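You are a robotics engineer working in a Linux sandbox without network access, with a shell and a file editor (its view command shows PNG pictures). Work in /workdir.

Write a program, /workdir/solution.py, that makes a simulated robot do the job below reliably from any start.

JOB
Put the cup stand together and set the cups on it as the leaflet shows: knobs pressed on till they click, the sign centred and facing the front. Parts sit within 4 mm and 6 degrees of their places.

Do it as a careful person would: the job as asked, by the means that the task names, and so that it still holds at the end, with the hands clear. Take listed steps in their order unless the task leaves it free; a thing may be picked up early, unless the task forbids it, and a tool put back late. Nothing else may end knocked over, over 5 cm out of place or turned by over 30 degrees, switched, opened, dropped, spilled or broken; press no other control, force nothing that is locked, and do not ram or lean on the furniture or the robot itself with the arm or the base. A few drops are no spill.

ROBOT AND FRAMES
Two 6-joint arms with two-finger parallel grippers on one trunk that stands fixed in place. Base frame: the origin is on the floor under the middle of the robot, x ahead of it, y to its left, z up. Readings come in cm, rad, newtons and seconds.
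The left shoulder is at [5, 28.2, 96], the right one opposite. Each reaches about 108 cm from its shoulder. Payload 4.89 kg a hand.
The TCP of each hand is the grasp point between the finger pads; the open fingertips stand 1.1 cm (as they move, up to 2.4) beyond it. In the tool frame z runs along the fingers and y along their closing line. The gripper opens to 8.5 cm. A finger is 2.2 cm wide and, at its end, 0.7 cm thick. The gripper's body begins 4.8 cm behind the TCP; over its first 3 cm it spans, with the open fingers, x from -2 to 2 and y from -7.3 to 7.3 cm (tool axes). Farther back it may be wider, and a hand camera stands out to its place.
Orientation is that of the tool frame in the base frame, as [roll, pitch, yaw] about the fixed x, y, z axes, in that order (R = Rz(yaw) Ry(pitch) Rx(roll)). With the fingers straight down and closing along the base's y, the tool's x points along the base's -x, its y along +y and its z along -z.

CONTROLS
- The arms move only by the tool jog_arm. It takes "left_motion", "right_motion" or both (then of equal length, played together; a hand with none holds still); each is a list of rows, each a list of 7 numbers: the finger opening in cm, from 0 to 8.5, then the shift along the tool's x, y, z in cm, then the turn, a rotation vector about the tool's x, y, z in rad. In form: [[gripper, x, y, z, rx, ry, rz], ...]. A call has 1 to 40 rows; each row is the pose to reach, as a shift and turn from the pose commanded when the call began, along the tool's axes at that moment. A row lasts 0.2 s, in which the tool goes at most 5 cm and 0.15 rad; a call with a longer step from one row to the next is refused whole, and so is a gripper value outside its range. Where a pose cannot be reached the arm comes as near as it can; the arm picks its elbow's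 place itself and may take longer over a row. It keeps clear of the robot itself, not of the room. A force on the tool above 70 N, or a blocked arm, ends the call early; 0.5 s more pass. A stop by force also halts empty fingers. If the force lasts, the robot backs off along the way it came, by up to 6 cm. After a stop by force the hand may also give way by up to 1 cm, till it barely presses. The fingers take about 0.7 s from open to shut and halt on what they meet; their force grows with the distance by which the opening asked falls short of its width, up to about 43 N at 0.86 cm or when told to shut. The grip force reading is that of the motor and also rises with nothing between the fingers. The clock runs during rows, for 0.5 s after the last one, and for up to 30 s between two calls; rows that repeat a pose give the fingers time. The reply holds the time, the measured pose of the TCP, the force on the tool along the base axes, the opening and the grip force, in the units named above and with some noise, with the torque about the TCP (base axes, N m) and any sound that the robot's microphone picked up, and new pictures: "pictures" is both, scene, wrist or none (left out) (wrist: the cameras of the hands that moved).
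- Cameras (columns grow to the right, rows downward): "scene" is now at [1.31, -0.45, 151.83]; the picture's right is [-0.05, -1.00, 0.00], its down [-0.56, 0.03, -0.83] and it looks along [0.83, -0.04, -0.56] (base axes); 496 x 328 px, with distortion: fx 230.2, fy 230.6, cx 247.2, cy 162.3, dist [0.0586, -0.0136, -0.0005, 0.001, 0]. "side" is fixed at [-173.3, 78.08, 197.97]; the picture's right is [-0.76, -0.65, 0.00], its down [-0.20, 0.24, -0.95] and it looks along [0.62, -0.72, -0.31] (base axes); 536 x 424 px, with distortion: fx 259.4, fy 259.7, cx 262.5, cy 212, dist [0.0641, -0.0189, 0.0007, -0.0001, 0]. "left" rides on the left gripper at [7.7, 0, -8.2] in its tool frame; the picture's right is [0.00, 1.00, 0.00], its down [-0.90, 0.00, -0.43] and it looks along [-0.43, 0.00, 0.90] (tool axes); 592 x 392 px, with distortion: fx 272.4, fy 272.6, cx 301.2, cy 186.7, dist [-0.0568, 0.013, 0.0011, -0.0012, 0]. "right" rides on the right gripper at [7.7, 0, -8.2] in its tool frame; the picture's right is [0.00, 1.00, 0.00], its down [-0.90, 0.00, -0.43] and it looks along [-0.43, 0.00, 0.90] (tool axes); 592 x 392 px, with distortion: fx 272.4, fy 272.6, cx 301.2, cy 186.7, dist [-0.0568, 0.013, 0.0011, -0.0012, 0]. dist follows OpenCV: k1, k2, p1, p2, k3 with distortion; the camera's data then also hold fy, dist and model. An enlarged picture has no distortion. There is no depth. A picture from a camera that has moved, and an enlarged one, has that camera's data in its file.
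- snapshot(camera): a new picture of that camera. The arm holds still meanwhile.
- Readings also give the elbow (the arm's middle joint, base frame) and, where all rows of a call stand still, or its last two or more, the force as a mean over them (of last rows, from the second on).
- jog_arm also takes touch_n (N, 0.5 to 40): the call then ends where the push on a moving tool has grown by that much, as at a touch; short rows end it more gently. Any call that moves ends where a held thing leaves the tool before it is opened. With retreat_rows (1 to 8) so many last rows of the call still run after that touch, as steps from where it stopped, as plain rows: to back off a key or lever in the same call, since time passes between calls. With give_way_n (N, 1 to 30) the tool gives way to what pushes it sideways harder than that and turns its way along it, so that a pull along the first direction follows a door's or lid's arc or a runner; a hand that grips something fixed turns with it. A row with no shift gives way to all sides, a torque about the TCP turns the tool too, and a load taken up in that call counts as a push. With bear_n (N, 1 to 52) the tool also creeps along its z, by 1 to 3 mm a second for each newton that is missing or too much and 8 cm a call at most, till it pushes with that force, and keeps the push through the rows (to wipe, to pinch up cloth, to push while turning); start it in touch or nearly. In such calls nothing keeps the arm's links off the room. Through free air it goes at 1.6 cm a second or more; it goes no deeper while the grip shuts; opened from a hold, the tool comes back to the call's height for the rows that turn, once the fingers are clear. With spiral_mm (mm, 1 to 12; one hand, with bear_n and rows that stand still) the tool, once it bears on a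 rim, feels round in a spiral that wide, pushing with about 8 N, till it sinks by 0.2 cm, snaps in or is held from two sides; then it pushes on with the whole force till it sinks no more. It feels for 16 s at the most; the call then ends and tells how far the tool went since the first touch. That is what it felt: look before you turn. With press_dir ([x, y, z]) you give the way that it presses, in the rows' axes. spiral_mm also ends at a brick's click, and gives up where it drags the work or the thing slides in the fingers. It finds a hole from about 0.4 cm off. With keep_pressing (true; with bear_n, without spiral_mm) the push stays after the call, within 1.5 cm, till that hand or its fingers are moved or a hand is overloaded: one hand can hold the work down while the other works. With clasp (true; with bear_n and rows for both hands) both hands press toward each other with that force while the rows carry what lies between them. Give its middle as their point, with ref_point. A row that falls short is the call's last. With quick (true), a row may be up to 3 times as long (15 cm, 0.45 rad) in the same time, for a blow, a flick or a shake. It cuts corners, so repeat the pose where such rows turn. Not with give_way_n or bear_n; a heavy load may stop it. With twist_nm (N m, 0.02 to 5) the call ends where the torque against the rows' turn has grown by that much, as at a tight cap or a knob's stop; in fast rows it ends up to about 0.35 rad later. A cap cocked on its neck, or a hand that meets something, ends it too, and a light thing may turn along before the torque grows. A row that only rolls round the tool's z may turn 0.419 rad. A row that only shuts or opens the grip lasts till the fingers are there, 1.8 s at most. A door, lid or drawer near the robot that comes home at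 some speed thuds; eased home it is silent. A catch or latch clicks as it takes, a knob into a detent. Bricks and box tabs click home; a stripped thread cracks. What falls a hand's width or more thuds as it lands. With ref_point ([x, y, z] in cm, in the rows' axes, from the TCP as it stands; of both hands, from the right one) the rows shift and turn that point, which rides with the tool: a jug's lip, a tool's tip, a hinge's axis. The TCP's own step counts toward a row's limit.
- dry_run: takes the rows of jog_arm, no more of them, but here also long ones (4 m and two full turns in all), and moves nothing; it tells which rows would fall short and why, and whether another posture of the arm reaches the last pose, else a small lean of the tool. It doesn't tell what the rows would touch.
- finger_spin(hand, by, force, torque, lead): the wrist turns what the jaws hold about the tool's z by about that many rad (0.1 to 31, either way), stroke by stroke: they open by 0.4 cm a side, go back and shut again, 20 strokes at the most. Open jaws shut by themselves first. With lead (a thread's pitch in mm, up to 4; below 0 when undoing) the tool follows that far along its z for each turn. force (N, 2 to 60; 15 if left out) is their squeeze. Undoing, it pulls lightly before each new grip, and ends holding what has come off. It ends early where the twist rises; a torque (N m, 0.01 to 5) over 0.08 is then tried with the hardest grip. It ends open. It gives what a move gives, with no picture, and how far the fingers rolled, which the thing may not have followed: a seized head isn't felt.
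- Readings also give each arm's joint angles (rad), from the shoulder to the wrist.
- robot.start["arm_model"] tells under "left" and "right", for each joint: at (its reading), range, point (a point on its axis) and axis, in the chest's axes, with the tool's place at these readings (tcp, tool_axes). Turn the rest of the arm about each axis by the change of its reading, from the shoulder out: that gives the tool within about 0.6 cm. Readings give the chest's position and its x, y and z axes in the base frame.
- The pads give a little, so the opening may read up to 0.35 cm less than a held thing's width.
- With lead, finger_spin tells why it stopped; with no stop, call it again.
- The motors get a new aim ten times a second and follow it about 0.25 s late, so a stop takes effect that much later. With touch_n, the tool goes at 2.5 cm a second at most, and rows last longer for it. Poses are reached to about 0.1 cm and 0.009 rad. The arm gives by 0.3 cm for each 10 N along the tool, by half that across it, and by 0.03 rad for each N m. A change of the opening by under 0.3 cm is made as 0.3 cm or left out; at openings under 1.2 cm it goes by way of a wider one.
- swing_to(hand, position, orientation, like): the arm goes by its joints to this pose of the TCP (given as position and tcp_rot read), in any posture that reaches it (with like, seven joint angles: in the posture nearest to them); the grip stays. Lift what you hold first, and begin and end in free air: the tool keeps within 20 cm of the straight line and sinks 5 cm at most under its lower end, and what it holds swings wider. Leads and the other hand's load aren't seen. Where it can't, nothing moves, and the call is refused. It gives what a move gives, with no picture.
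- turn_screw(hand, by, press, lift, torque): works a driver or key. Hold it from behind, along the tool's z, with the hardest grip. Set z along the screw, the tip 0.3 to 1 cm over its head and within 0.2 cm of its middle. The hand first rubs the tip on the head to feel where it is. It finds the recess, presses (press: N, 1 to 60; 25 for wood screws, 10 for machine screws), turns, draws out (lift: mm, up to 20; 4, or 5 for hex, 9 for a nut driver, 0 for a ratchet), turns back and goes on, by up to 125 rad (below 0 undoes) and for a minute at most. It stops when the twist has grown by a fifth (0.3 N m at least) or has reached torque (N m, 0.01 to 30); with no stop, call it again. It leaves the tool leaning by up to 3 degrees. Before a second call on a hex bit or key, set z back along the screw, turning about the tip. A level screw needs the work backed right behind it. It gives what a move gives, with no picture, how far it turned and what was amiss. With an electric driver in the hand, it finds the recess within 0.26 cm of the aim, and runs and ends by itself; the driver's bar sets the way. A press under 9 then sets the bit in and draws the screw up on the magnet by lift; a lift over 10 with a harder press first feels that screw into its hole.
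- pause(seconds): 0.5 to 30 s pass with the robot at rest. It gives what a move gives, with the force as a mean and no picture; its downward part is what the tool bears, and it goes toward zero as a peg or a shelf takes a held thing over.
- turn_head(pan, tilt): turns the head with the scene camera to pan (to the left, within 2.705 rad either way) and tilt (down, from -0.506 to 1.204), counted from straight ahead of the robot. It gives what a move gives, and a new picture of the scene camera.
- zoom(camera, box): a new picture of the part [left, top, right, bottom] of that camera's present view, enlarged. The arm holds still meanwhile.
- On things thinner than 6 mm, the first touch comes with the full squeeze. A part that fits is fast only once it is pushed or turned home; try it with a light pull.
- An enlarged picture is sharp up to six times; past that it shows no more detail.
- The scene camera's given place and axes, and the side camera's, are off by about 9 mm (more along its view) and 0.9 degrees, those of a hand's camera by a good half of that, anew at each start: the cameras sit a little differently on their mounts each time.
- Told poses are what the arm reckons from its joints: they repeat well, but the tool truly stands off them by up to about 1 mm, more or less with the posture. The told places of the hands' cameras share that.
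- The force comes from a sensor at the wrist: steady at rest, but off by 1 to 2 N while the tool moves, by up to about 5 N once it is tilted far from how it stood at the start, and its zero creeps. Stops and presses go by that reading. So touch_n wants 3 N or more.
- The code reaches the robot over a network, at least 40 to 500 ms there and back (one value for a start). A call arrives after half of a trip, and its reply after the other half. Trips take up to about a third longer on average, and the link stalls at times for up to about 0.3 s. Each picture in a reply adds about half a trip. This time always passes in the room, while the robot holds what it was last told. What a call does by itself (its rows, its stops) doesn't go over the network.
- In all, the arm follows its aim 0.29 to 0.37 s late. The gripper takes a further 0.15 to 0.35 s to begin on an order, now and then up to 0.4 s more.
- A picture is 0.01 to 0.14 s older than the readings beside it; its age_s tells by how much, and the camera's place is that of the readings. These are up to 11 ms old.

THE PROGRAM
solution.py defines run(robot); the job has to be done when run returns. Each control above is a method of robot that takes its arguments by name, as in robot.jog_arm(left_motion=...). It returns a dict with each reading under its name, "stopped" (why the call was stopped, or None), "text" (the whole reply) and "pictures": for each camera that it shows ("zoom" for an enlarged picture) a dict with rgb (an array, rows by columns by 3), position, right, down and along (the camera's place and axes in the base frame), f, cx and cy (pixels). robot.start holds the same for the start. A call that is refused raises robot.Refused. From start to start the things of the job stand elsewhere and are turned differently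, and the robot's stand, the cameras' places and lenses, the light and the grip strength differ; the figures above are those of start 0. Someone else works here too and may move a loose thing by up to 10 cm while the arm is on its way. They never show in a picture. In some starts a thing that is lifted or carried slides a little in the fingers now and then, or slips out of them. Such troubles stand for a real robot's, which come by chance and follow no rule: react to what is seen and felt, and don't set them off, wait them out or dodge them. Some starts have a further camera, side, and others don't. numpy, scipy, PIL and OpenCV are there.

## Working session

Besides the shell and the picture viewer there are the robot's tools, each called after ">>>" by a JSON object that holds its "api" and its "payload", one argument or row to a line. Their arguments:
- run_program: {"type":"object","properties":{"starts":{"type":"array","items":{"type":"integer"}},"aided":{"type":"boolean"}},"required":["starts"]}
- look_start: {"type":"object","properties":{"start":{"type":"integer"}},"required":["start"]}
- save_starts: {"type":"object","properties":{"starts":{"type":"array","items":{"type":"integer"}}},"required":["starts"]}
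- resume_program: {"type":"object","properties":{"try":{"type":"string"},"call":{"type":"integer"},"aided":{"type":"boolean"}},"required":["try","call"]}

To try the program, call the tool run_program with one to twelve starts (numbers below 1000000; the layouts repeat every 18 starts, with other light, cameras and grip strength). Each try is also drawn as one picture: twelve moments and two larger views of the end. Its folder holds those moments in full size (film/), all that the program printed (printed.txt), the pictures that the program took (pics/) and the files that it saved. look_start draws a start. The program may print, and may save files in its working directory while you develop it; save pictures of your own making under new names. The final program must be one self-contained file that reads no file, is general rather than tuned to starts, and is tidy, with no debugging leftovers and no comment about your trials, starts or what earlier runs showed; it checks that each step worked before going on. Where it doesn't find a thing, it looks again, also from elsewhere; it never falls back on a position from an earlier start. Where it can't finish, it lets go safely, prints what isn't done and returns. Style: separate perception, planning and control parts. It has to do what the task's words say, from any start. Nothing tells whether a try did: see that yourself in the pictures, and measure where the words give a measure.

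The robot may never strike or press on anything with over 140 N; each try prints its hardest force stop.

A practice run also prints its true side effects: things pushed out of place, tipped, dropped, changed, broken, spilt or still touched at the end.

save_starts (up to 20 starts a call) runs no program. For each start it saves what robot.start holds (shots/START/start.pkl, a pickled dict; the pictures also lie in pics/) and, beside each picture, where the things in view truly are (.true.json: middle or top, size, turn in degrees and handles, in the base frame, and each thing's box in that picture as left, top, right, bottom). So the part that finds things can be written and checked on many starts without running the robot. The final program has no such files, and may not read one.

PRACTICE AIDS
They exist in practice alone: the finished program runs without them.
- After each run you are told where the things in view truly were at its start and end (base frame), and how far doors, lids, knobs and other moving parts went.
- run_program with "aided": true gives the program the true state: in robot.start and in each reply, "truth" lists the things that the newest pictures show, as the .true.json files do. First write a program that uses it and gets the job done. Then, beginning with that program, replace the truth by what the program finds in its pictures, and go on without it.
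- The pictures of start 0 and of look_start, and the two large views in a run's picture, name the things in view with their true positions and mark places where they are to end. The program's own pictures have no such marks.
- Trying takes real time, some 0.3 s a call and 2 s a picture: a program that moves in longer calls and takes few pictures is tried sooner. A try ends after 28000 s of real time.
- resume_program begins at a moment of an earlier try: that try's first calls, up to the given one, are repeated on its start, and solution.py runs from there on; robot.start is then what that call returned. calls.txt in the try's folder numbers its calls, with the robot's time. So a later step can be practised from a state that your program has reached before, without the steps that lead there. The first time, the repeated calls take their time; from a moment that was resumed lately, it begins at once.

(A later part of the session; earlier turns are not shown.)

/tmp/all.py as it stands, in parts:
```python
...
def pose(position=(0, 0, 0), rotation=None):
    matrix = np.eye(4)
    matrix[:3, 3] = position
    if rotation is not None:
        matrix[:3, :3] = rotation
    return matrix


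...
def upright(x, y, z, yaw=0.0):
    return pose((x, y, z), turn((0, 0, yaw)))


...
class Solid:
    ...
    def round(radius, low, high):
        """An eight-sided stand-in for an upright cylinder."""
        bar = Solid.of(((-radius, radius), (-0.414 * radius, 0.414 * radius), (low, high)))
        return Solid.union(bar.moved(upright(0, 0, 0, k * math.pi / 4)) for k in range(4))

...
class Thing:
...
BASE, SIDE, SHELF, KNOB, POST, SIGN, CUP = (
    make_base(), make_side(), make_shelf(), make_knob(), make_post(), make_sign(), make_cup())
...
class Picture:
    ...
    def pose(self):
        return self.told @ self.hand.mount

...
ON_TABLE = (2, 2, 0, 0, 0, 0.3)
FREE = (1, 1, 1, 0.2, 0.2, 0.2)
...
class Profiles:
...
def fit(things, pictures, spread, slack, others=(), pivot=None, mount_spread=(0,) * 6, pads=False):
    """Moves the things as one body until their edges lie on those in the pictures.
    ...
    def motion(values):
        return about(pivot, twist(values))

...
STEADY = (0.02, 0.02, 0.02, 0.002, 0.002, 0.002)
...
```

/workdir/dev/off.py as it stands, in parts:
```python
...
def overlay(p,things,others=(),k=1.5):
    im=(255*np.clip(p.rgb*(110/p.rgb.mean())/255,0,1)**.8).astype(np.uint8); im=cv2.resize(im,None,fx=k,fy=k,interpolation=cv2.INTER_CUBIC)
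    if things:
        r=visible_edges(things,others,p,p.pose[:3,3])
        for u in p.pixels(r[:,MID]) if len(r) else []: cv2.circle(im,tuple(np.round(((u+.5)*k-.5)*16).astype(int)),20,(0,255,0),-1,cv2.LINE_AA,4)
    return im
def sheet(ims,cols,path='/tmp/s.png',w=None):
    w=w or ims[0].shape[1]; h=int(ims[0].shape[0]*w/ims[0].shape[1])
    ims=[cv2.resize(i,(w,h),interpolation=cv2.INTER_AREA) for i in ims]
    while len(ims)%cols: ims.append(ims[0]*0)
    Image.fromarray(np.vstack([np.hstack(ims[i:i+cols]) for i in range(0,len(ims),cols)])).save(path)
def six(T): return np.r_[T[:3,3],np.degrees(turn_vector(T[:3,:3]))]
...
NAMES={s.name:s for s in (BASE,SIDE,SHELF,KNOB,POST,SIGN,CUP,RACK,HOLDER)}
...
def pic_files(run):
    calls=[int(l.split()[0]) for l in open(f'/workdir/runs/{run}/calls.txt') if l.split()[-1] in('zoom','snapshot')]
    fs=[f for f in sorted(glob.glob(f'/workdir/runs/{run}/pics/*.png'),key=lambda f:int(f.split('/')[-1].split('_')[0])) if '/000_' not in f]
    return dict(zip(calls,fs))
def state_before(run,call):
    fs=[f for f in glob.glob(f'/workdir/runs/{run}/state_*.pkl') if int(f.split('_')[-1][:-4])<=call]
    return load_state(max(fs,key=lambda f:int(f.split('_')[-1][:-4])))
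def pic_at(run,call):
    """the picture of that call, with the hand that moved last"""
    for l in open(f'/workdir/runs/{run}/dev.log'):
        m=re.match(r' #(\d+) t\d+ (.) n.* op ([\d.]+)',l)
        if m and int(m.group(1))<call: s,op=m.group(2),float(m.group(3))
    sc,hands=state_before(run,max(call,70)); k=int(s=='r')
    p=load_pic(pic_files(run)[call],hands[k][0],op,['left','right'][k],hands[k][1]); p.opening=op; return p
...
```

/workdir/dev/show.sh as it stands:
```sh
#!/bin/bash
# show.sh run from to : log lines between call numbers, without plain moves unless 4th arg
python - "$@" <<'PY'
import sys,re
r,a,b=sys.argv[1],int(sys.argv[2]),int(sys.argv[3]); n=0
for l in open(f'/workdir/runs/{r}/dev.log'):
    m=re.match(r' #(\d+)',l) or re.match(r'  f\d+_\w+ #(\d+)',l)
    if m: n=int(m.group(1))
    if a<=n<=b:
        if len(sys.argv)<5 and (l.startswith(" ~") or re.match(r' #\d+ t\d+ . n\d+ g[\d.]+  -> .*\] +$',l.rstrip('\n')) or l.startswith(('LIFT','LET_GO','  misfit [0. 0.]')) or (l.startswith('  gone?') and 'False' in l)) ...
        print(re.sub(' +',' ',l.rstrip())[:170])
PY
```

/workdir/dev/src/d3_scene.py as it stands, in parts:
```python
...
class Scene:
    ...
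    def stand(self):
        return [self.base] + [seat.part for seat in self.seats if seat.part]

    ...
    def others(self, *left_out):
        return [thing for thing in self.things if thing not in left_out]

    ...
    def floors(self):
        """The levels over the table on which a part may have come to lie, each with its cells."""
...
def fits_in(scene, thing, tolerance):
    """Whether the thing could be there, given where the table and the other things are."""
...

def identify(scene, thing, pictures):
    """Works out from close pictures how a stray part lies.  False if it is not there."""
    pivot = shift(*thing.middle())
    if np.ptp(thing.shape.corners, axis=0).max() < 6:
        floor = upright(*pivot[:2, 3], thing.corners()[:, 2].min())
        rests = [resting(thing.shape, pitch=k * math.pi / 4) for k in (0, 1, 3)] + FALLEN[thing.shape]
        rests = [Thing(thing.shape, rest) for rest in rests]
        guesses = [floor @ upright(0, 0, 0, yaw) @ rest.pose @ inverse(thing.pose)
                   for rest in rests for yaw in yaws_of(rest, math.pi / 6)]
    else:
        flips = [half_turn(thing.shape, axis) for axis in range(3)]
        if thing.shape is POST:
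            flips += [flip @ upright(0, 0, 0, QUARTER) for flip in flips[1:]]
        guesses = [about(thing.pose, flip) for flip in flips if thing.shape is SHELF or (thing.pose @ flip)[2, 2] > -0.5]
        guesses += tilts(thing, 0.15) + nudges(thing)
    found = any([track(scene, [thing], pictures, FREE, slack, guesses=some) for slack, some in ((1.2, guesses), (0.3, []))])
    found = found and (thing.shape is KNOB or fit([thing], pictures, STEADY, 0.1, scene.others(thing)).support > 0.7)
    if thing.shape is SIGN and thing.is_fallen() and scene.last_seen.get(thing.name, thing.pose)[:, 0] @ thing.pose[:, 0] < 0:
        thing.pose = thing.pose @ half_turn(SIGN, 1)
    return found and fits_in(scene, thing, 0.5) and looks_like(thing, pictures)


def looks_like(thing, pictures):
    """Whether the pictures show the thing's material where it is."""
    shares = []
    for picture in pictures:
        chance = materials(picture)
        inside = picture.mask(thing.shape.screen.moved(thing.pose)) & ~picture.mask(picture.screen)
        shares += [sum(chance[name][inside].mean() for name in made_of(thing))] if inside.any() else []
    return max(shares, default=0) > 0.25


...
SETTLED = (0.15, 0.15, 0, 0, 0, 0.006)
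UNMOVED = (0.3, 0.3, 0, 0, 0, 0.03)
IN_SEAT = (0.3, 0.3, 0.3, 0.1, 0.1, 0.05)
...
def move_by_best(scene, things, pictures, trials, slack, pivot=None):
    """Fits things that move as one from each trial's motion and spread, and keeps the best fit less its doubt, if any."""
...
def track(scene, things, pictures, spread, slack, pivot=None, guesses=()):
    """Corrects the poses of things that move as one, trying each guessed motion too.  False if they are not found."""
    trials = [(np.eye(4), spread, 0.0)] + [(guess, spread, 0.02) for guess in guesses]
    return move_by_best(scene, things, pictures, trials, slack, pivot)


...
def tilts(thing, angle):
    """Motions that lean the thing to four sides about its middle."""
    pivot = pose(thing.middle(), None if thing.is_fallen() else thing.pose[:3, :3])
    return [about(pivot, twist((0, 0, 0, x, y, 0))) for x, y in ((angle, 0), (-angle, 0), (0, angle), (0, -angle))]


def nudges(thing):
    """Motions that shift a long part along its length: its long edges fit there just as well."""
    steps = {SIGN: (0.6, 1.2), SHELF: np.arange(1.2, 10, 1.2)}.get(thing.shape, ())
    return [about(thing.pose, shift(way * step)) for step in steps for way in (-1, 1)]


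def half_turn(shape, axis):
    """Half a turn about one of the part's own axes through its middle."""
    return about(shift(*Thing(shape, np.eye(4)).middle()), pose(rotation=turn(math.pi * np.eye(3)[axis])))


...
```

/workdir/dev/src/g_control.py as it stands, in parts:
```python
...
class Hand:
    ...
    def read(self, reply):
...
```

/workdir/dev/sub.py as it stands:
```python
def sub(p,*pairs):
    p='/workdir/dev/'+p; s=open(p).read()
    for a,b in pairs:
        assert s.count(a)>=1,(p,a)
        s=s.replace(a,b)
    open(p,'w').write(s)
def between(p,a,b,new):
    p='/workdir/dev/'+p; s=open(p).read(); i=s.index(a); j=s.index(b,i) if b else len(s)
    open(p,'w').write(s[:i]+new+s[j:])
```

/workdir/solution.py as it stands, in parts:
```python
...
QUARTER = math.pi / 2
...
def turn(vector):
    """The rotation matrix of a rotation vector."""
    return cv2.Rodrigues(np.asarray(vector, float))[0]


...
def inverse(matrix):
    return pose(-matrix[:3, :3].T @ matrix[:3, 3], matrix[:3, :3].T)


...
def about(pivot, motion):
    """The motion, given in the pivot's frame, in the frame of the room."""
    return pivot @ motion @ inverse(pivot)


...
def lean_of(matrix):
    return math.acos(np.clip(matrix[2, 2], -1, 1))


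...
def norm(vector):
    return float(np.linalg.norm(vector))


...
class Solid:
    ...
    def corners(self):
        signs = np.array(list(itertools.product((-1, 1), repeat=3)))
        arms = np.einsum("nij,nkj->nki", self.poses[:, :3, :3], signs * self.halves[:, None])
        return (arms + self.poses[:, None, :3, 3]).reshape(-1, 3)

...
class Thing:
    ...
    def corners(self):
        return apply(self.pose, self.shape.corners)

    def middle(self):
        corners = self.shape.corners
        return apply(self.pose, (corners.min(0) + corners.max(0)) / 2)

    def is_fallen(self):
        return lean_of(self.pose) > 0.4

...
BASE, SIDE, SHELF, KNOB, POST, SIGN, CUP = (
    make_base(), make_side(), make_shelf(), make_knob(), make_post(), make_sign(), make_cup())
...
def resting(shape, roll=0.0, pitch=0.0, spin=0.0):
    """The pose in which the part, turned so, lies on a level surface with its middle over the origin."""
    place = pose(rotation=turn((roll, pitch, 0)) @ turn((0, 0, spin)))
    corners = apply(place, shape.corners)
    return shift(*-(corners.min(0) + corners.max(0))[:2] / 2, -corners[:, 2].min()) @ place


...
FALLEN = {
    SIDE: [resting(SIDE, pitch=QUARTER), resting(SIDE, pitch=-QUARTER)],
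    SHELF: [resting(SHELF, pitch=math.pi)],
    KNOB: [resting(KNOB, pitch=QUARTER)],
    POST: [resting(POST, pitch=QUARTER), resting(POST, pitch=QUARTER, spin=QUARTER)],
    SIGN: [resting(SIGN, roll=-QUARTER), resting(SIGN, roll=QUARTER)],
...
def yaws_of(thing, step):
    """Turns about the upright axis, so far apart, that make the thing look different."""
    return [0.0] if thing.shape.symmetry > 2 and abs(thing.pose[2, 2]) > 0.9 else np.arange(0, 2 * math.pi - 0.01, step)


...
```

```bash
cd /workdir/dev && ls /workdir/runs | tail -13 && ./show.sh 029_start233 540 800 | cut -c1-190 | head -120
```

```text
028_start225
029_start223
029_start226
029_start227
029_start228
029_start229
029_start230
029_start231
029_start232
029_start233
029_start234
029_start235
029_start236
SITS_WELL green cup [-4. -7.5 5. ]
 f091_base #545 sup 0.69/0.59 n 232 d [ 0.02 0.01 0. 0. 0. -0.05] OK
 f092_cup #545 sup 0.98/0.97 n 62 d [-0.03 -0.01 0.14 0.61 -0.04 -0.11] OK
FILL green cup [ 4. -7.5 5. ]
BRING green cup right cost 1.5 grip [0. 0. 3.68] tilt 0.00 green cup [ 4. -7.5 5. ]
TAKE green cup right cost 1.5 grip [0. 0. 3.68] tilt 0.00
 #547 t1402 r n7 g6.7 {'touch_n': 12.5} -> [ 74.4 -36.78 81.26] op 6.68 F [0.4, 1.1, 0.7] T [-0.18, 0.06, 0.02]
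 f093_cup #548 sup 0.99/0.99 n 60 d [ 0.01 0.13 0. 0. 0. -11.79] OK
 #550 t1406 r n6 g6.7 {'touch_n': 5.0} -> [ 74.51 -36.68 76.73] op 6.68 F [0.5, 0.8, 0.6] T [-0.12, 0.08, 0.03]
SETBACK the fingers missed the green cup
LAY_DOWN
LAY_DOWN
LOOK_AGAIN
 f094_base #563 sup 0.87/0.84 n 3884 d [ 0.05 -0.04 0. 0. 0. 0.14] OK
 f095_rack #563 sup 0.98/0.97 n 294 d [ 0.04 0.08 0. 0. 0. -0.09] OK
 f096_signholder #563 sup 0.73/0.63 n 228 d [0.02 0.02 0. 0. 0. 0.02] OK
 f097_cup #563 sup 0.44/0.37 n 181 d [-0.4 -0. 0. 0. 0. -0.82] BAD
 gone? green cup [ 74.47 -36.67 73.06] 0.38 182 True
SEARCH
FIND_STRAYS green cup [-4. -7.5 5. ]
 f098_cup #569 sup 0.70/0.67 n 185 d [ 0.46 0.11 -0.19 -0.32 -5.03 -2.6 ] OK
 f099_cup #569 sup 0.71/0.67 n 185 d [ 0.03 -0. -0. -0.05 -0.38 -1.57] OK
 identify green cup [ 75.32 -46.5 72.77 -0.74 6.77 0.9 ] -> [ 75.79 -46.39 72.52 -1.26 1.33 -3.21] False
FIND_STRAYS green cup [-4. -7.5 5. ]
 f100_cup #585 sup 0.65/0.61 n 178 d [ -1.57 0.25 3.88 4.49 131.57 -3.85] OK
 f101_cup #585 sup 0.64/0.58 n 178 d [-0.01 -0.03 0.01 -0.47 0.37 -0.77] OK
 identify green cup [ 75.37 -46.5 72.74 -0.46 6.47 1.36] -> [ 74.25 -46.28 76.76 1.4 138.44 -3.81] False
FIND_STRAYS green cup [-4. -7.5 5. ]
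 f102_cup #599 sup 0.63/0.55 n 177 d [ -1.64 0.36 4.08 5.47 134.69 -7.59] OK
 f103_cup #599 sup 0.65/0.60 n 180 d [ 0.05 0.01 -0.01 0.42 -0.99 4.85] OK
 identify green cup [ 75.5 -46.38 72.72 1. 4.44 -0.7 ] -> [ 74.14 -46.05 76.89 12.54 137.68 -5.44] False
 things 22 missing ['green cup'] empty 1
FILL green cup [ 4. -7.5 5. ]
SETBACK a green cup was not found
LAY_DOWN
LAY_DOWN
LOOK_AGAIN
 f104_base #609 sup 0.88/0.85 n 3669 d [-0.02 -0.01 0. 0. 0. 0.01] OK
 f105_rack #609 sup 0.94/0.85 n 326 d [-0.03 -0.09 0. 0. 0. -0.03] OK
 f106_signholder #609 sup 0.73/0.70 n 34 d [19.17 -6.28 0. 0. 0. 2.81] OK
SEARCH
FIND_STRAYS green cup [-4. -7.5 5. ]
 f107_cup #615 sup 0.71/0.61 n 183 d [ 0.05 -0.02 -0.09 -2.59 0.27 4.93] OK
 f108_cup #615 sup 0.66/0.60 n 183 d [-0.01 0. 0. 0.24 0.06 5.6 ] OK
 identify green cup [ 75.45 -46.43 72.66 0.55 5.48 0.69] -> [ 75.48 -46.45 72.58 -1.29 5.87 11.33] False
FIND_STRAYS green cup [-4. -7.5 5. ]
 f109_cup #631 sup 0.68/0.61 n 185 d [ 0.26 0.02 -0.09 -1.78 -3.21 -3.39] OK
 f110_cup #631 sup 0.72/0.67 n 185 d [ 0.05 0.04 0.03 0.7 -0.8 -0.82] OK
 identify green cup [ 75.43 -46.42 72.68 0.47 5.49 0.41] -> [ 75.74 -46.36 72.59 -0.8 1.46 -3.73] False
FIND_STRAYS green cup [-4. -7.5 5. ]
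 f111_cup #645 sup 0.64/0.60 n 179 d [ -1.66 0.39 4.04 4.67 132.85 -8.57] OK
 f112_cup #645 sup 0.67/0.65 n 178 d [ 0.01 -0.01 0.01 -0.34 -0.15 -0.64] OK
 identify green cup [ 75.44 -46.36 72.69 0.95 5.08 0.87] -> [ 74.13 -46.08 76.86 2.88 137.91 -7.26] False
 things 22 missing ['green cup'] empty 1
FILL green cup [ 4. -7.5 5. ]
SETBACK a green cup was not found
LAY_DOWN
LAY_DOWN
LOOK_AGAIN
 f113_base #655 sup 0.88/0.85 n 3940 d [ 0.04 0.01 0. 0. 0. -0.04] OK
 f114_rack #655 sup 0.88/0.85 n 260 d [ 0.06 0.01 0. 0. 0. -0.13] OK
 f115_signholder #655 sup 0.56/0.22 n 6 d [14.31 -2.37 0. 0. 0. -5.52] OK
SEARCH
FIND_STRAYS green cup [-4. -7.5 5. ]
 f116_cup #661 sup 0.68/0.64 n 178 d [ -1.45 0.26 3.82 6.61 131.62 -0.37] OK
 f117_cup #661 sup 0.66/0.55 n 180 d [-0.04 0.06 -0.05 1.23 0.84 -0.8 ] OK
 identify green cup [ 75.11 -46.64 72.91 -2.7 8.1 -0.78] -> [ 74.22 -46.11 76.95 5.88 140.41 -6.31] False
FIND_STRAYS green cup [-4. -7.5 5. ]
 f118_cup #677 sup 0.66/0.56 n 179 d [ -1.31 -0.62 4.06 -36.25 129.64 13.12] OK
 f119_cup #677 sup 0.69/0.61 n 181 d [-0.06 -0. -0.02 0.51 1.45 -1.75] OK
 identify green cup [ 75.28 -46.56 72.79 -0.85 6.61 1.67] -> [ 74.5 -47.13 77.03 -40.95 136.38 13.64] False
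FIND_STRAYS green cup [-4. -7.5 5. ]
 f120_cup #691 sup 0.65/0.61 n 174 d [ -0.93 1.24 3.78 67.81 112.15 -14.43] OK
 f121_cup #691 sup 0.65/0.60 n 175 d [ 0.04 -0.06 0.01 -1.28 -1.01 1.29] OK
 identify green cup [ 75.21 -46.57 72.75 -1.15 7.58 0.96] -> [ 74.7 -45.28 76.57 66.75 117.02 -18.49] False
 things 22 missing ['green cup'] empty 1
FILL green cup [ 4. -7.5 5. ]
SETBACK a green cup was not found
LAY_DOWN
LAY_DOWN
LOOK_AGAIN
 f122_base #701 sup 0.88/0.86 n 3649 d [-0.02 -0.02 0. 0. 0. 0.05] OK
 f123_rack #701 sup 0.96/0.88 n 326 d [-0.06 0.02 0. 0. 0. 0.14] OK
 f124_signholder #701 sup 0.57/0.27 n 6 d [ 0.16 -1.16 0. 0. 0. 2.02] OK
SEARCH
FIND_STRAYS green cup [-4. -7.5 5. ]
 f125_cup #707 sup 0.43/0.31 n 58 d [ 0.2 0.3 -0.98 2.9 -3.05 0.6 ] BAD
 f126_cup #707 sup 0.38/0.32 n 183 d [ 0.09 0.12 0.1 4.16 -1.38 1.73] BAD
 identify green cup [ 72.92 -6.46 78.35 4.36 0.12 -90.37] -> [ 72.92 -6.46 78.35 4.36 0.12 -90.37] False
 f127_cup #713 sup 0.67/0.62 n 184 d [ 0.01 0. -0.17 -1.41 1.33 1.52] OK
 f128_cup #713 sup 0.65/0.59 n 183 d [-0.02 0.02 0.01 0.2 0.18 4.4 ] OK
 identify green cup [ 75.51 -46.45 72.68 -0.29 4.41 2.28] -> [ 75.49 -46.43 72.52 -1.26 5.96 8.23] False
FIND_STRAYS green cup [-4. -7.5 5. ]
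 f129_cup #729 sup 0.71/0.65 n 184 d [ 0.22 0.09 -0.07 -0.15 -2.53 0.55] OK
 f130_cup #729 sup 0.71/0.68 n 185 d [ 0.02 -0. 0.01 -0.17 -0.32 -5.15] OK
 identify green cup [ 75.51 -46.45 72.69 -0.5 4.31 -0.53] -> [ 75.75 -46.36 72.6 -0.89 1.44 -5.11] False
FIND_STRAYS green cup [-4. -7.5 5. ]
 f131_cup #743 sup 0.75/0.72 n 185 d [ 0.17 0.03 -0.13 -1.28 -1.33 0.32] OK
 f132_cup #743 sup 0.75/0.72 n 185 d [-0.02 -0. 0. 0.03 0.17 0.91] OK
 identify green cup [ 75.62 -46.39 72.69 0.48 2.6 1.84] -> [ 75.77 -46.35 72.56 -0.73 1.43 3.1 ] False
 things 22 missing ['green cup'] empty 1
FILL green cup [ 4. -7.5 5. ]
SETBACK a green cup was not found
LAY_DOWN
LAY_DOWN
LOOK_AGAIN
 f133_base #753 sup 0.87/0.83 n 3930 d [ 0.01 0.02 0. 0. 0. -0.04] OK
 f134_rack #753 sup 0.90/0.87 n 269 d [ 0.04 0.02 0. 0. 0. -0.14] OK
 f135_signholder #753 sup 0.62/0.27 n 50 d [-15.36 2.62 0. 0. 0. 3.72] OK
SEARCH
FIND_STRAYS green cup [-4. -7.5 5. ]
 f136_cup #759 sup 0.81/0.74 n 186 d [ 0.56 0.02 3.56 2.23 -174.28 -6.56] OK
 f137_cup #759 sup 0.82/0.75 n 186 d [-0. -0.01 0. -0.17 0.05 -0.65] OK
 identify green cup [ 75.85 -46.63 76.75 -1.97 174.97 5.51] -> [ 75.6 -46.4 73.16 -0.88 0.7 -0.83] True
 things 23 missing [] empty 1
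FILL green cup [ 4. -7.5 5. ]
BRING green cup right cost 1.5 grip [0. 0. 3.68] tilt 0.00 green cup [ 4. -7.5 5. ]
TAKE green cup right cost 1.5 grip [0. 0. 3.68] tilt 0.00
 #761 t2027 r n7 g6.7 {'touch_n': 12.5} -> [ 75.66 -46.34 81.27] op 6.72 F [0.1, 1.1, 0.1] T [-0.17, -0.02, 0.02]
 f138_cup #762 sup 0.98/0.97 n 60 d [-0.03 0.07 0. 0.02 0.02 -1.29] OK
```

View /workdir/runs/029_start233/film.png

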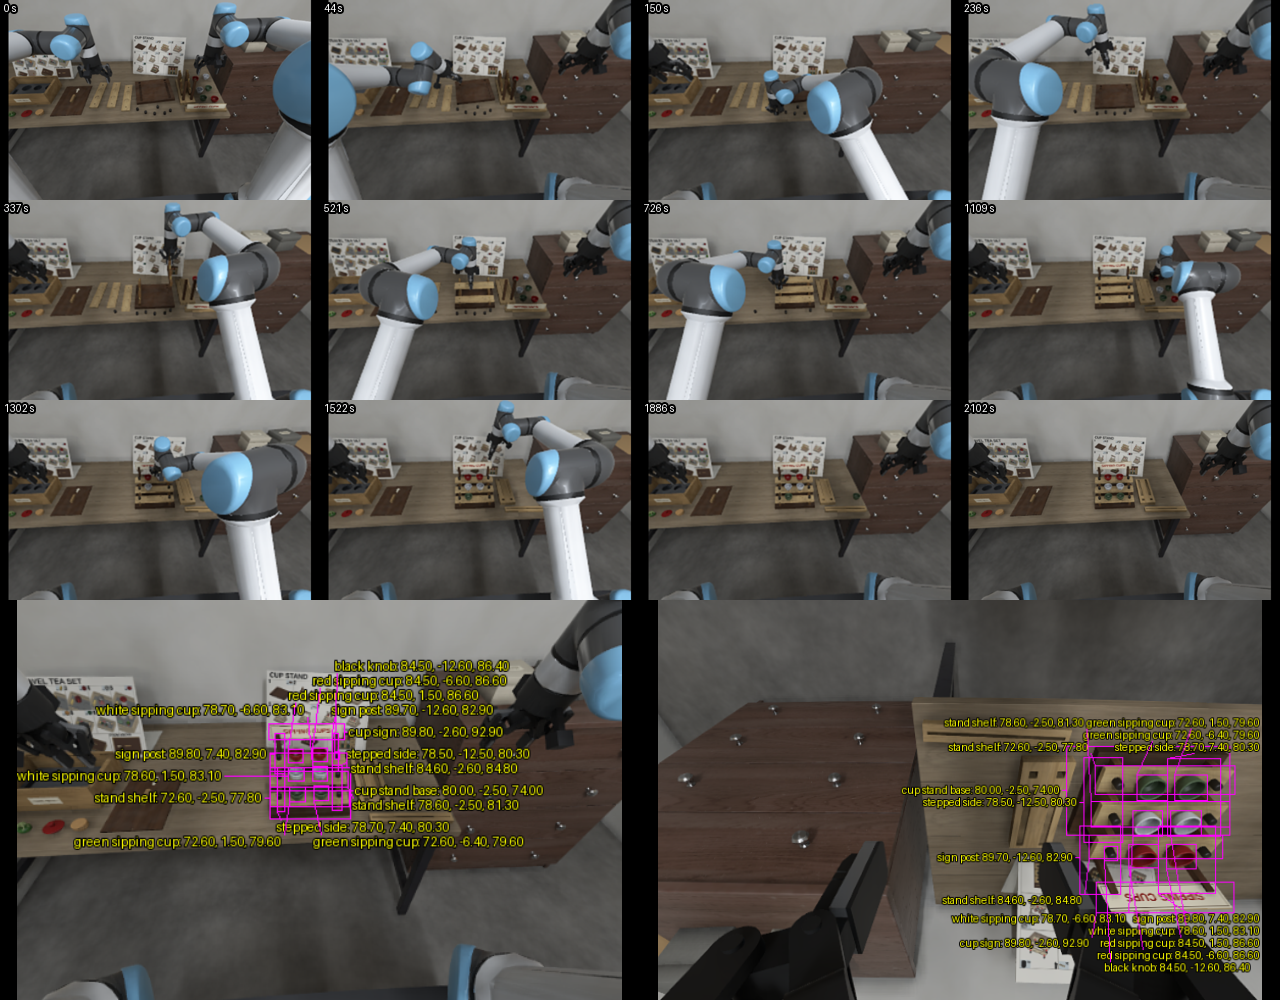

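```bash
cd /workdir/dev && cat > /tmp/d.py <<'EOF'
exec(open('/workdir/dev/off.py').read())
run='029_start233'
print([k for k in pic_files(run) if 560<k<600])
sc,_=state_before(run,600)
pics=[pic_at(run,c) for c in pic_files(run) if 563<c<=569]
print(len(pics),sc.height)
ims=[]
for P in (upright(75.6,-46.4,sc.height), pose((75.79,-46.39,72.52))):
    th=Thing(CUP,P,'green')
    for spread,slack in ((STEADY,.1),(ON_TABLE,.8),(FREE,1.2),(FREE,.3)):
        m=fit([th],pics,spread,slack,sc.things); print(spread,slack,six(m.motion@P),round(m.support,2),round(m.weakest,2),m.seen)
    ims+=[overlay(p,[th],sc.things,1.0) for p in pics]
sheet(ims,len(pics),w=460)
EOF
python /tmp/d.py; cat src/f2_views.py | head -50; grep -n "def candidates" -A45 src/d2_search.py
```

```text
[561, 563, 565, 567, 569, 572, 574, 576, 578, 581, 583, 585, 587, 589, 591, 593, 595, 597, 599]
3 73.05523702516717
(0.02, 0.02, 0.02, 0.002, 0.002, 0.002) 0.1 [ 75.62 -46.35  73.08  -0.03   0.03   0.  ] 0.79 0.74 186.0
(2, 2, 0, 0, 0, 0.3) 0.8 [ 75.63 -46.31  73.06   0.     0.     3.55] 0.76 0.73 185.0
(1, 1, 1, 0.2, 0.2, 0.2) 1.2 [ 75.62 -46.69  72.86  -4.61   1.87  -3.65] 0.62 0.5 186.0
(1, 1, 1, 0.2, 0.2, 0.2) 0.3 [ 75.63 -46.37  73.16  -0.6   -0.33   0.95] 0.86 0.8 186.0
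(0.02, 0.02, 0.02, 0.002, 0.002, 0.002) 0.1 [ 75.81 -46.37  72.52  -0.02   0.02  -0.  ] 0.63 0.58 185.0
(2, 2, 0, 0, 0, 0.3) 0.8 [ 75.86 -46.34  72.52   0.     0.    13.37] 0.72 0.69 185.0
(1, 1, 1, 0.2, 0.2, 0.2) 1.2 [ 75.77 -46.38  72.52  -1.11   1.57  -3.16] 0.69 0.65 185.0
(1, 1, 1, 0.2, 0.2, 0.2) 0.3 [ 75.8  -46.39  72.51  -1.17   1.23  -1.32] 0.73 0.67 185.0


# ---- Where to look from ----

SAFE_HEIGHT = 114.0
CHECK_VIEWS = ((0, 28, 0.2), (-1.2, 30, 0.2), (1.0, 30, 0.3))


def rest_pose(arm):
    return hand_pose((50, 42 * arm.outward, SAFE_HEIGHT), 0, 0.25)


def side_step(attempt):
    """To which side a view is taken: the first two looks are from the middle, further ones from either side."""
    return 0 if attempt < 3 else (-1) ** attempt


def survey_poses(arm, attempt):
    aside = 4 * side_step(attempt) - 5
    return [hand_pose((58, 42 * arm.outward + aside, SAFE_HEIGHT), 0, 0.25),
            hand_pose((62, 14 * arm.outward + aside, SAFE_HEIGHT), 0, 0.2)]


def base_views(attempt=1):
    """Views round the base: the yaw, distance and tilt of each."""
    views = ((0, 36, 0.15), (-1.3, 38, 0.1), (1.2, 40, 0.1), (-0.6, 42, 0.6))
    return [(yaw + 0.2 * side_step(attempt), distance, tilt) for yaw, distance, tilt in views]


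def search_views(arm, centre):
    """Further views of the table on this arm's side: the point, yaw, distance and tilt of each."""
    spots = (((-12, 8), 0.9), ((8, 25), -0.9), ((-12, 35), 0), ((10, 5), -1.2))
    return [(centre + (x, y * arm.outward, 0), yaw, 40, 0.1) for (x, y), yaw in spots]


def view_pose(arm, point, yaw, distance, tilt, floor):
    """A pose from which the camera looks at the point, leaning as far as reach needs and staying above the floor."""
    for lean in np.arange(0, 0.9, 0.1):
        away = unit(np.append(point[:2] - arm.shoulder[:2], 0))
        rotation = turn(np.cross(away, UP) * lean) @ hand_pose((0, 0, 0), yaw * arm.outward, tilt)[:3, :3]
        sight = rotation @ CAMERA[:3, :3] @ unit((0, -0.2, 1))
        place = pose(point - distance * sight - rotation @ CAMERA[:3, 3], rotation)
        place[:3, 3] += sight / sight[2] * max(floor - gripper(WIDE).moved(place).corners()[:, 2].min(), 0)
        if arm.slack(place) > 2:
            break
    return arm.drawn_in(place)
121:    def candidates(self, group, allowed, count, yaws=None):
122-        """The likeliest places, as scores and poses, of a group of things that rests at the origin."""
123-        radius = max(np.linalg.norm(thing.corners()[:, :2], axis=1).max() for thing in group)
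124-        kernels = footprint_kernels(group, radius)
125-        best, best_yaw = np.full(GRID.shape[:2], -1.0, np.float32), np.zeros(GRID.shape[:2])
126-        for yaw in yaws_of(group[0], np.clip(1 / radius, 0.07, 0.4)) if yaws is None else yaws:
127-            score = 0
128-            for key, kernel in kernels.items():
129-                middle = (len(kernel) - 1) / 2
130-                spin = cv2.getRotationMatrix2D((middle, middle), math.degrees(yaw), 1)
131-                score += cv2.filter2D(self.column(*key), -1, cv2.warpAffine(kernel, spin, kernel.shape)) / len(kernels)
132-            best_yaw[score > best] = yaw
133-            best = np.maximum(best, score)
134-        best[~allowed] = -1
135-        found = []
136-        for _ in range(count):
137-            cell = np.unravel_index(best.argmax(), best.shape)
138-            found.append((float(best[cell]), upright(*GRID[cell], self.height, best_yaw[cell])))
139-            best[covered(group[0].solid().grown(1.0).moved(found[-1][1]))] = -1
140-        return found
141-
142-    def find(self, group, allowed, count=1):
143-        """Up to so many sightings of the group, the best first, each as its merit and its things."""
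144-        sightings = []
145-        for score, place in self.candidates(group, allowed, count + 2):
146-            if score > FAINTEST_SIGHTING:
147-                things = [thing.moved(place) for thing in group]
148-                match = fit(things, self.pictures, ON_TABLE, 1.0, self.known)
149-                if match.support > 0.4:
150-                    sightings.append((score * match.support, [thing.moved(match.motion) for thing in things]))
151-        return sorted(sightings, key=lambda sighting: -sighting[0])[:count]
152-
153-
154-def yaws_of(thing, step):
155-    """Turns about the upright axis, so far apart, that make the thing look different."""
156-    return [0.0] if thing.shape.symmetry > 2 and abs(thing.pose[2, 2]) > 0.9 else np.arange(0, 2 * math.pi - 0.01, step)
157-
158-
159-def covered(solid, cells=GRID):
160-    """The cells over which a solid stands."""
161-    mask = np.zeros(cells.shape[:2], np.uint8)
162-    for corners in solid.corners().reshape(-1, 8, 3):
163-        outline = np.round((corners[:, 1::-1] - cells[0, 0, ::-1]) / CELL * 16).astype(np.int32)
164-        cv2.fillConvexPoly(mask, cv2.convexHull(outline), 1, shift=4)
165-    return mask > 0
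166-
```

View /tmp/s.png

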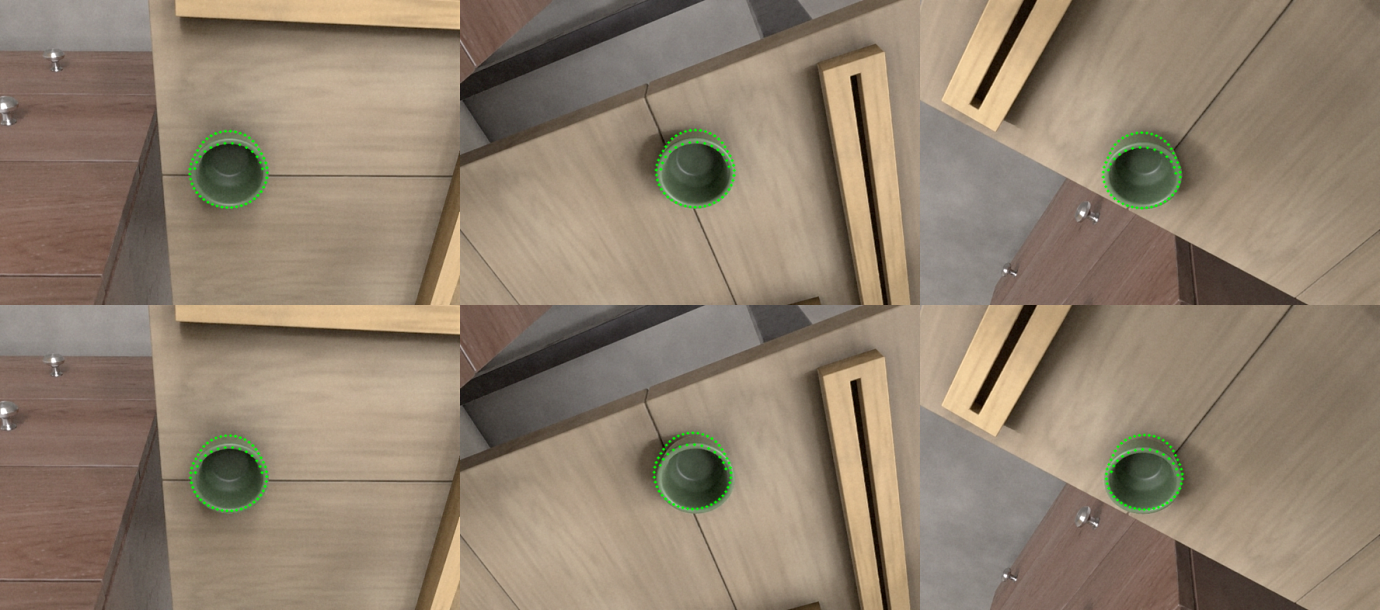

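```bash
cd /workdir/dev && rm -rf /tmp/src_29 && cp -r src /tmp/src_29 && cp /workdir/solution.py /tmp/solution_029_dev.py && python - <<'EOF'
exec(open('sub.py').read())
between('src/d3_scene.py','def identify(','def looks_like(','''def tumbles(scene, thing):
    """Trials for how a cup or a knob may lie on the floor level nearest to it: at rest on that, or propped on something."""
    lowest = thing.corners()[:, 2].min() - scene.height
    floor = upright(*thing.middle()[:2], scene.height + min(scene.floors(), key=lambda level: abs(level - lowest)))
    rests = [(rest, spread) for rest in [resting(thing.shape)] + FALLEN[thing.shape] for spread in (AT_REST, FREE)]
    rests += [(resting(thing.shape, pitch=k * math.pi / 4), FREE) for k in (1, 3)]
    return [(floor @ upright(0, 0, 0, yaw) @ rest @ inverse(thing.pose), spread, 0.02)
            for rest, spread in rests for yaw in yaws_of(Thing(thing.shape, rest), math.pi / 6)]


def flips(thing):
    """Trials for how else a long part may lie where it was sighted."""
    turns = [half_turn(thing.shape, axis) for axis in range(3)]
    if thing.shape is POST:
        turns += [flip @ upright(0, 0, 0, QUARTER) for flip in turns[1:]]
    guesses = [about(thing.pose, flip) for flip in turns if thing.shape is SHELF or (thing.pose @ flip)[2, 2] > -0.5]
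    return [(guess, FREE, 0.02) for guess in guesses + tilts(thing, 0.15) + nudges(thing)]


def identify(scene, thing, pictures):
    """Works out from close pictures how a stray part lies.  False if it is not there."""
    trials = [(np.eye(4), FREE, 0.0)] + (tumbles(scene, thing) if thing.shape in (CUP, KNOB) else flips(thing))
    found = any([move_by_best(scene, [thing], pictures, trials, 1.2), track(scene, [thing], pictures, FREE, 0.3)])
    found = found and (thing.shape is KNOB or fit([thing], pictures, STEADY, 0.1, scene.others(thing)).support > 0.7)
    if thing.shape is SIGN and thing.is_fallen() and scene.last_seen.get(thing.name, thing.pose)[:, 0] @ thing.pose[:, 0] < 0:
        thing.pose = thing.pose @ half_turn(SIGN, 1)
    return found and fits_in(scene, thing, 0.5) and looks_like(thing, pictures)


''')
sub('src/d3_scene.py',("UNMOVED = (0.3","AT_REST = (1, 1, 0.05, 0.01, 0.01, 0.3)\nUNMOVED = (0.3"))
EOF
cat > t_ident.py <<'EOF'
exec(open('/workdir/dev/off.py').read())
old=open('/tmp/src_29/d3_scene.py').read(); exec(old[old.index('def identify('):old.index('def looks_like(')].replace('def identify','def identify_old'))
cases=[]
for run in sorted(r.split('/')[-1] for r in glob.glob('/workdir/runs/02[2-9]_*')):
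    try: L=open(f'/workdir/runs/{run}/dev.log').read().split('\n')
    except OSError: continue
    call=0
    for l in L:
        q=re.match(r'  f\d+_\w+ #(\d+) sup',l)
        if q: call=int(q.group(1))
        q=re.match(r'  identify (.*?) ?(cup|knob) \[(.*?)\] -> \[(.*?)\] (\w+)',l)
        if q: cases.append((run,call,q.group(1),q.group(2),np.array(q.group(3).split(),float),np.array(q.group(4).split(),float),q.group(5)))
part=int(sys.argv[1]); print(len(cases))
for run,call,colour,name,a,b,r in cases[part::2]:
    try:
        sc,_=state_before(run,call); pics=[pic_at(run,c) for c in [c for c in pic_files(run) if c<=call][-3:]]
    except Exception as e: continue
    P=pose(a[:3],turn(np.radians(a[3:]))); out=[]
    sc.things=[t for t in sc.things if not(t.shape is NAMES[name] and t.colour==colour and t not in sc.stand() and norm(t.pose[:3,3]-a[:3])<4)]
    for f in (identify_old,identify):
        th=Thing(NAMES[name],P.copy(),colour); ok=f(sc,th,pics)
        out.append((bool(ok),th.middle(),math.degrees(lean_of(th.pose)),fit([th],pics,STEADY,.1,sc.things).support))
    o,n=out; same=o[0]==n[0] and (not o[0] or norm(o[1]-n[1])<.12 and abs(o[2]-n[2])<8)
    print('same' if same else 'DIFF',run,call,colour,name,r,*[f'| {x[0]} {x[1]} {x[2]:.0f} {x[3]:.2f}' for x in out],flush=True)
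EOF
export OMP_NUM_THREADS=1 OPENBLAS_NUM_THREADS=1; (timeout 560 python t_ident.py 0 > /tmp/i0.txt 2>&1 & timeout 560 python t_ident.py 1 > /tmp/i1.txt 2>&1; wait); head -1 /tmp/i0.txt; cat /tmp/i0.txt /tmp/i1.txt | grep -c same; cat /tmp/i0.txt /tmp/i1.txt | grep -v same | sort
```

```text
167
152
167
167
DIFF 022_start146 371  knob False | True [ 67.16 -17.74  73.93] 22 0.60 | True [ 67.   -17.71  73.94] 3 0.83
DIFF 022_start146 461  knob False | False [ 67.24 -16.48  74.41] 85 0.17 | True [ 67.18 -17.71  73.97] 26 0.58
DIFF 024_start172 82  knob True | True [ 67.51 -17.78  73.66] 179 0.92 | True [ 67.5  -17.79  73.98] 2 0.93
DIFF 029_start233 569 green cup False | False [ 75.82 -46.35  74.13] 2 0.70 | True [ 75.63 -46.35  74.77] 1 0.86
DIFF 029_start233 585 green cup False | False [ 75.61 -46.56  74.43] 5 0.65 | True [ 75.62 -46.36  74.77] 1 0.81
DIFF 029_start233 599 green cup False | False [ 75.19 -46.25  75.69] 138 0.66 | True [ 75.6  -46.37  74.77] 1 0.86
DIFF 029_start233 615 green cup False | False [ 75.64 -46.4   74.18] 6 0.67 | True [ 75.58 -46.36  74.81] 1 0.83
DIFF 029_start233 631 green cup False | False [ 75.78 -46.34  74.19] 2 0.73 | True [ 75.6  -46.36  74.81] 1 0.87
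DIFF 029_start233 645 green cup False | False [ 75.8  -46.33  74.15] 2 0.70 | True [ 75.61 -46.34  74.78] 1 0.86
DIFF 029_start233 661 green cup False | False [ 75.2  -46.3   75.72] 138 0.67 | True [ 75.63 -46.38  74.76] 1 0.86
DIFF 029_start233 677 green cup False | False [ 75.33 -46.58  75.76] 141 0.69 | True [ 75.62 -46.38  74.77] 1 0.83
DIFF 029_start233 691 green cup False | False [ 75.5  -46.13  75.48] 135 0.68 | True [ 75.61 -46.37  74.78] 1 0.88
DIFF 029_start233 713 green cup False | False [ 75.7 -46.4  74.1] 6 0.69 | True [ 75.59 -46.38  74.8 ] 1 0.87
DIFF 029_start233 729 green cup False | False [ 75.78 -46.35  74.2 ] 2 0.73 | True [ 75.58 -46.37  74.82] 1 0.89
DIFF 029_start233 743 green cup False | False [ 75.81 -46.33  74.16] 1 0.74 | True [ 75.6  -46.36  74.78] 1 0.88
```

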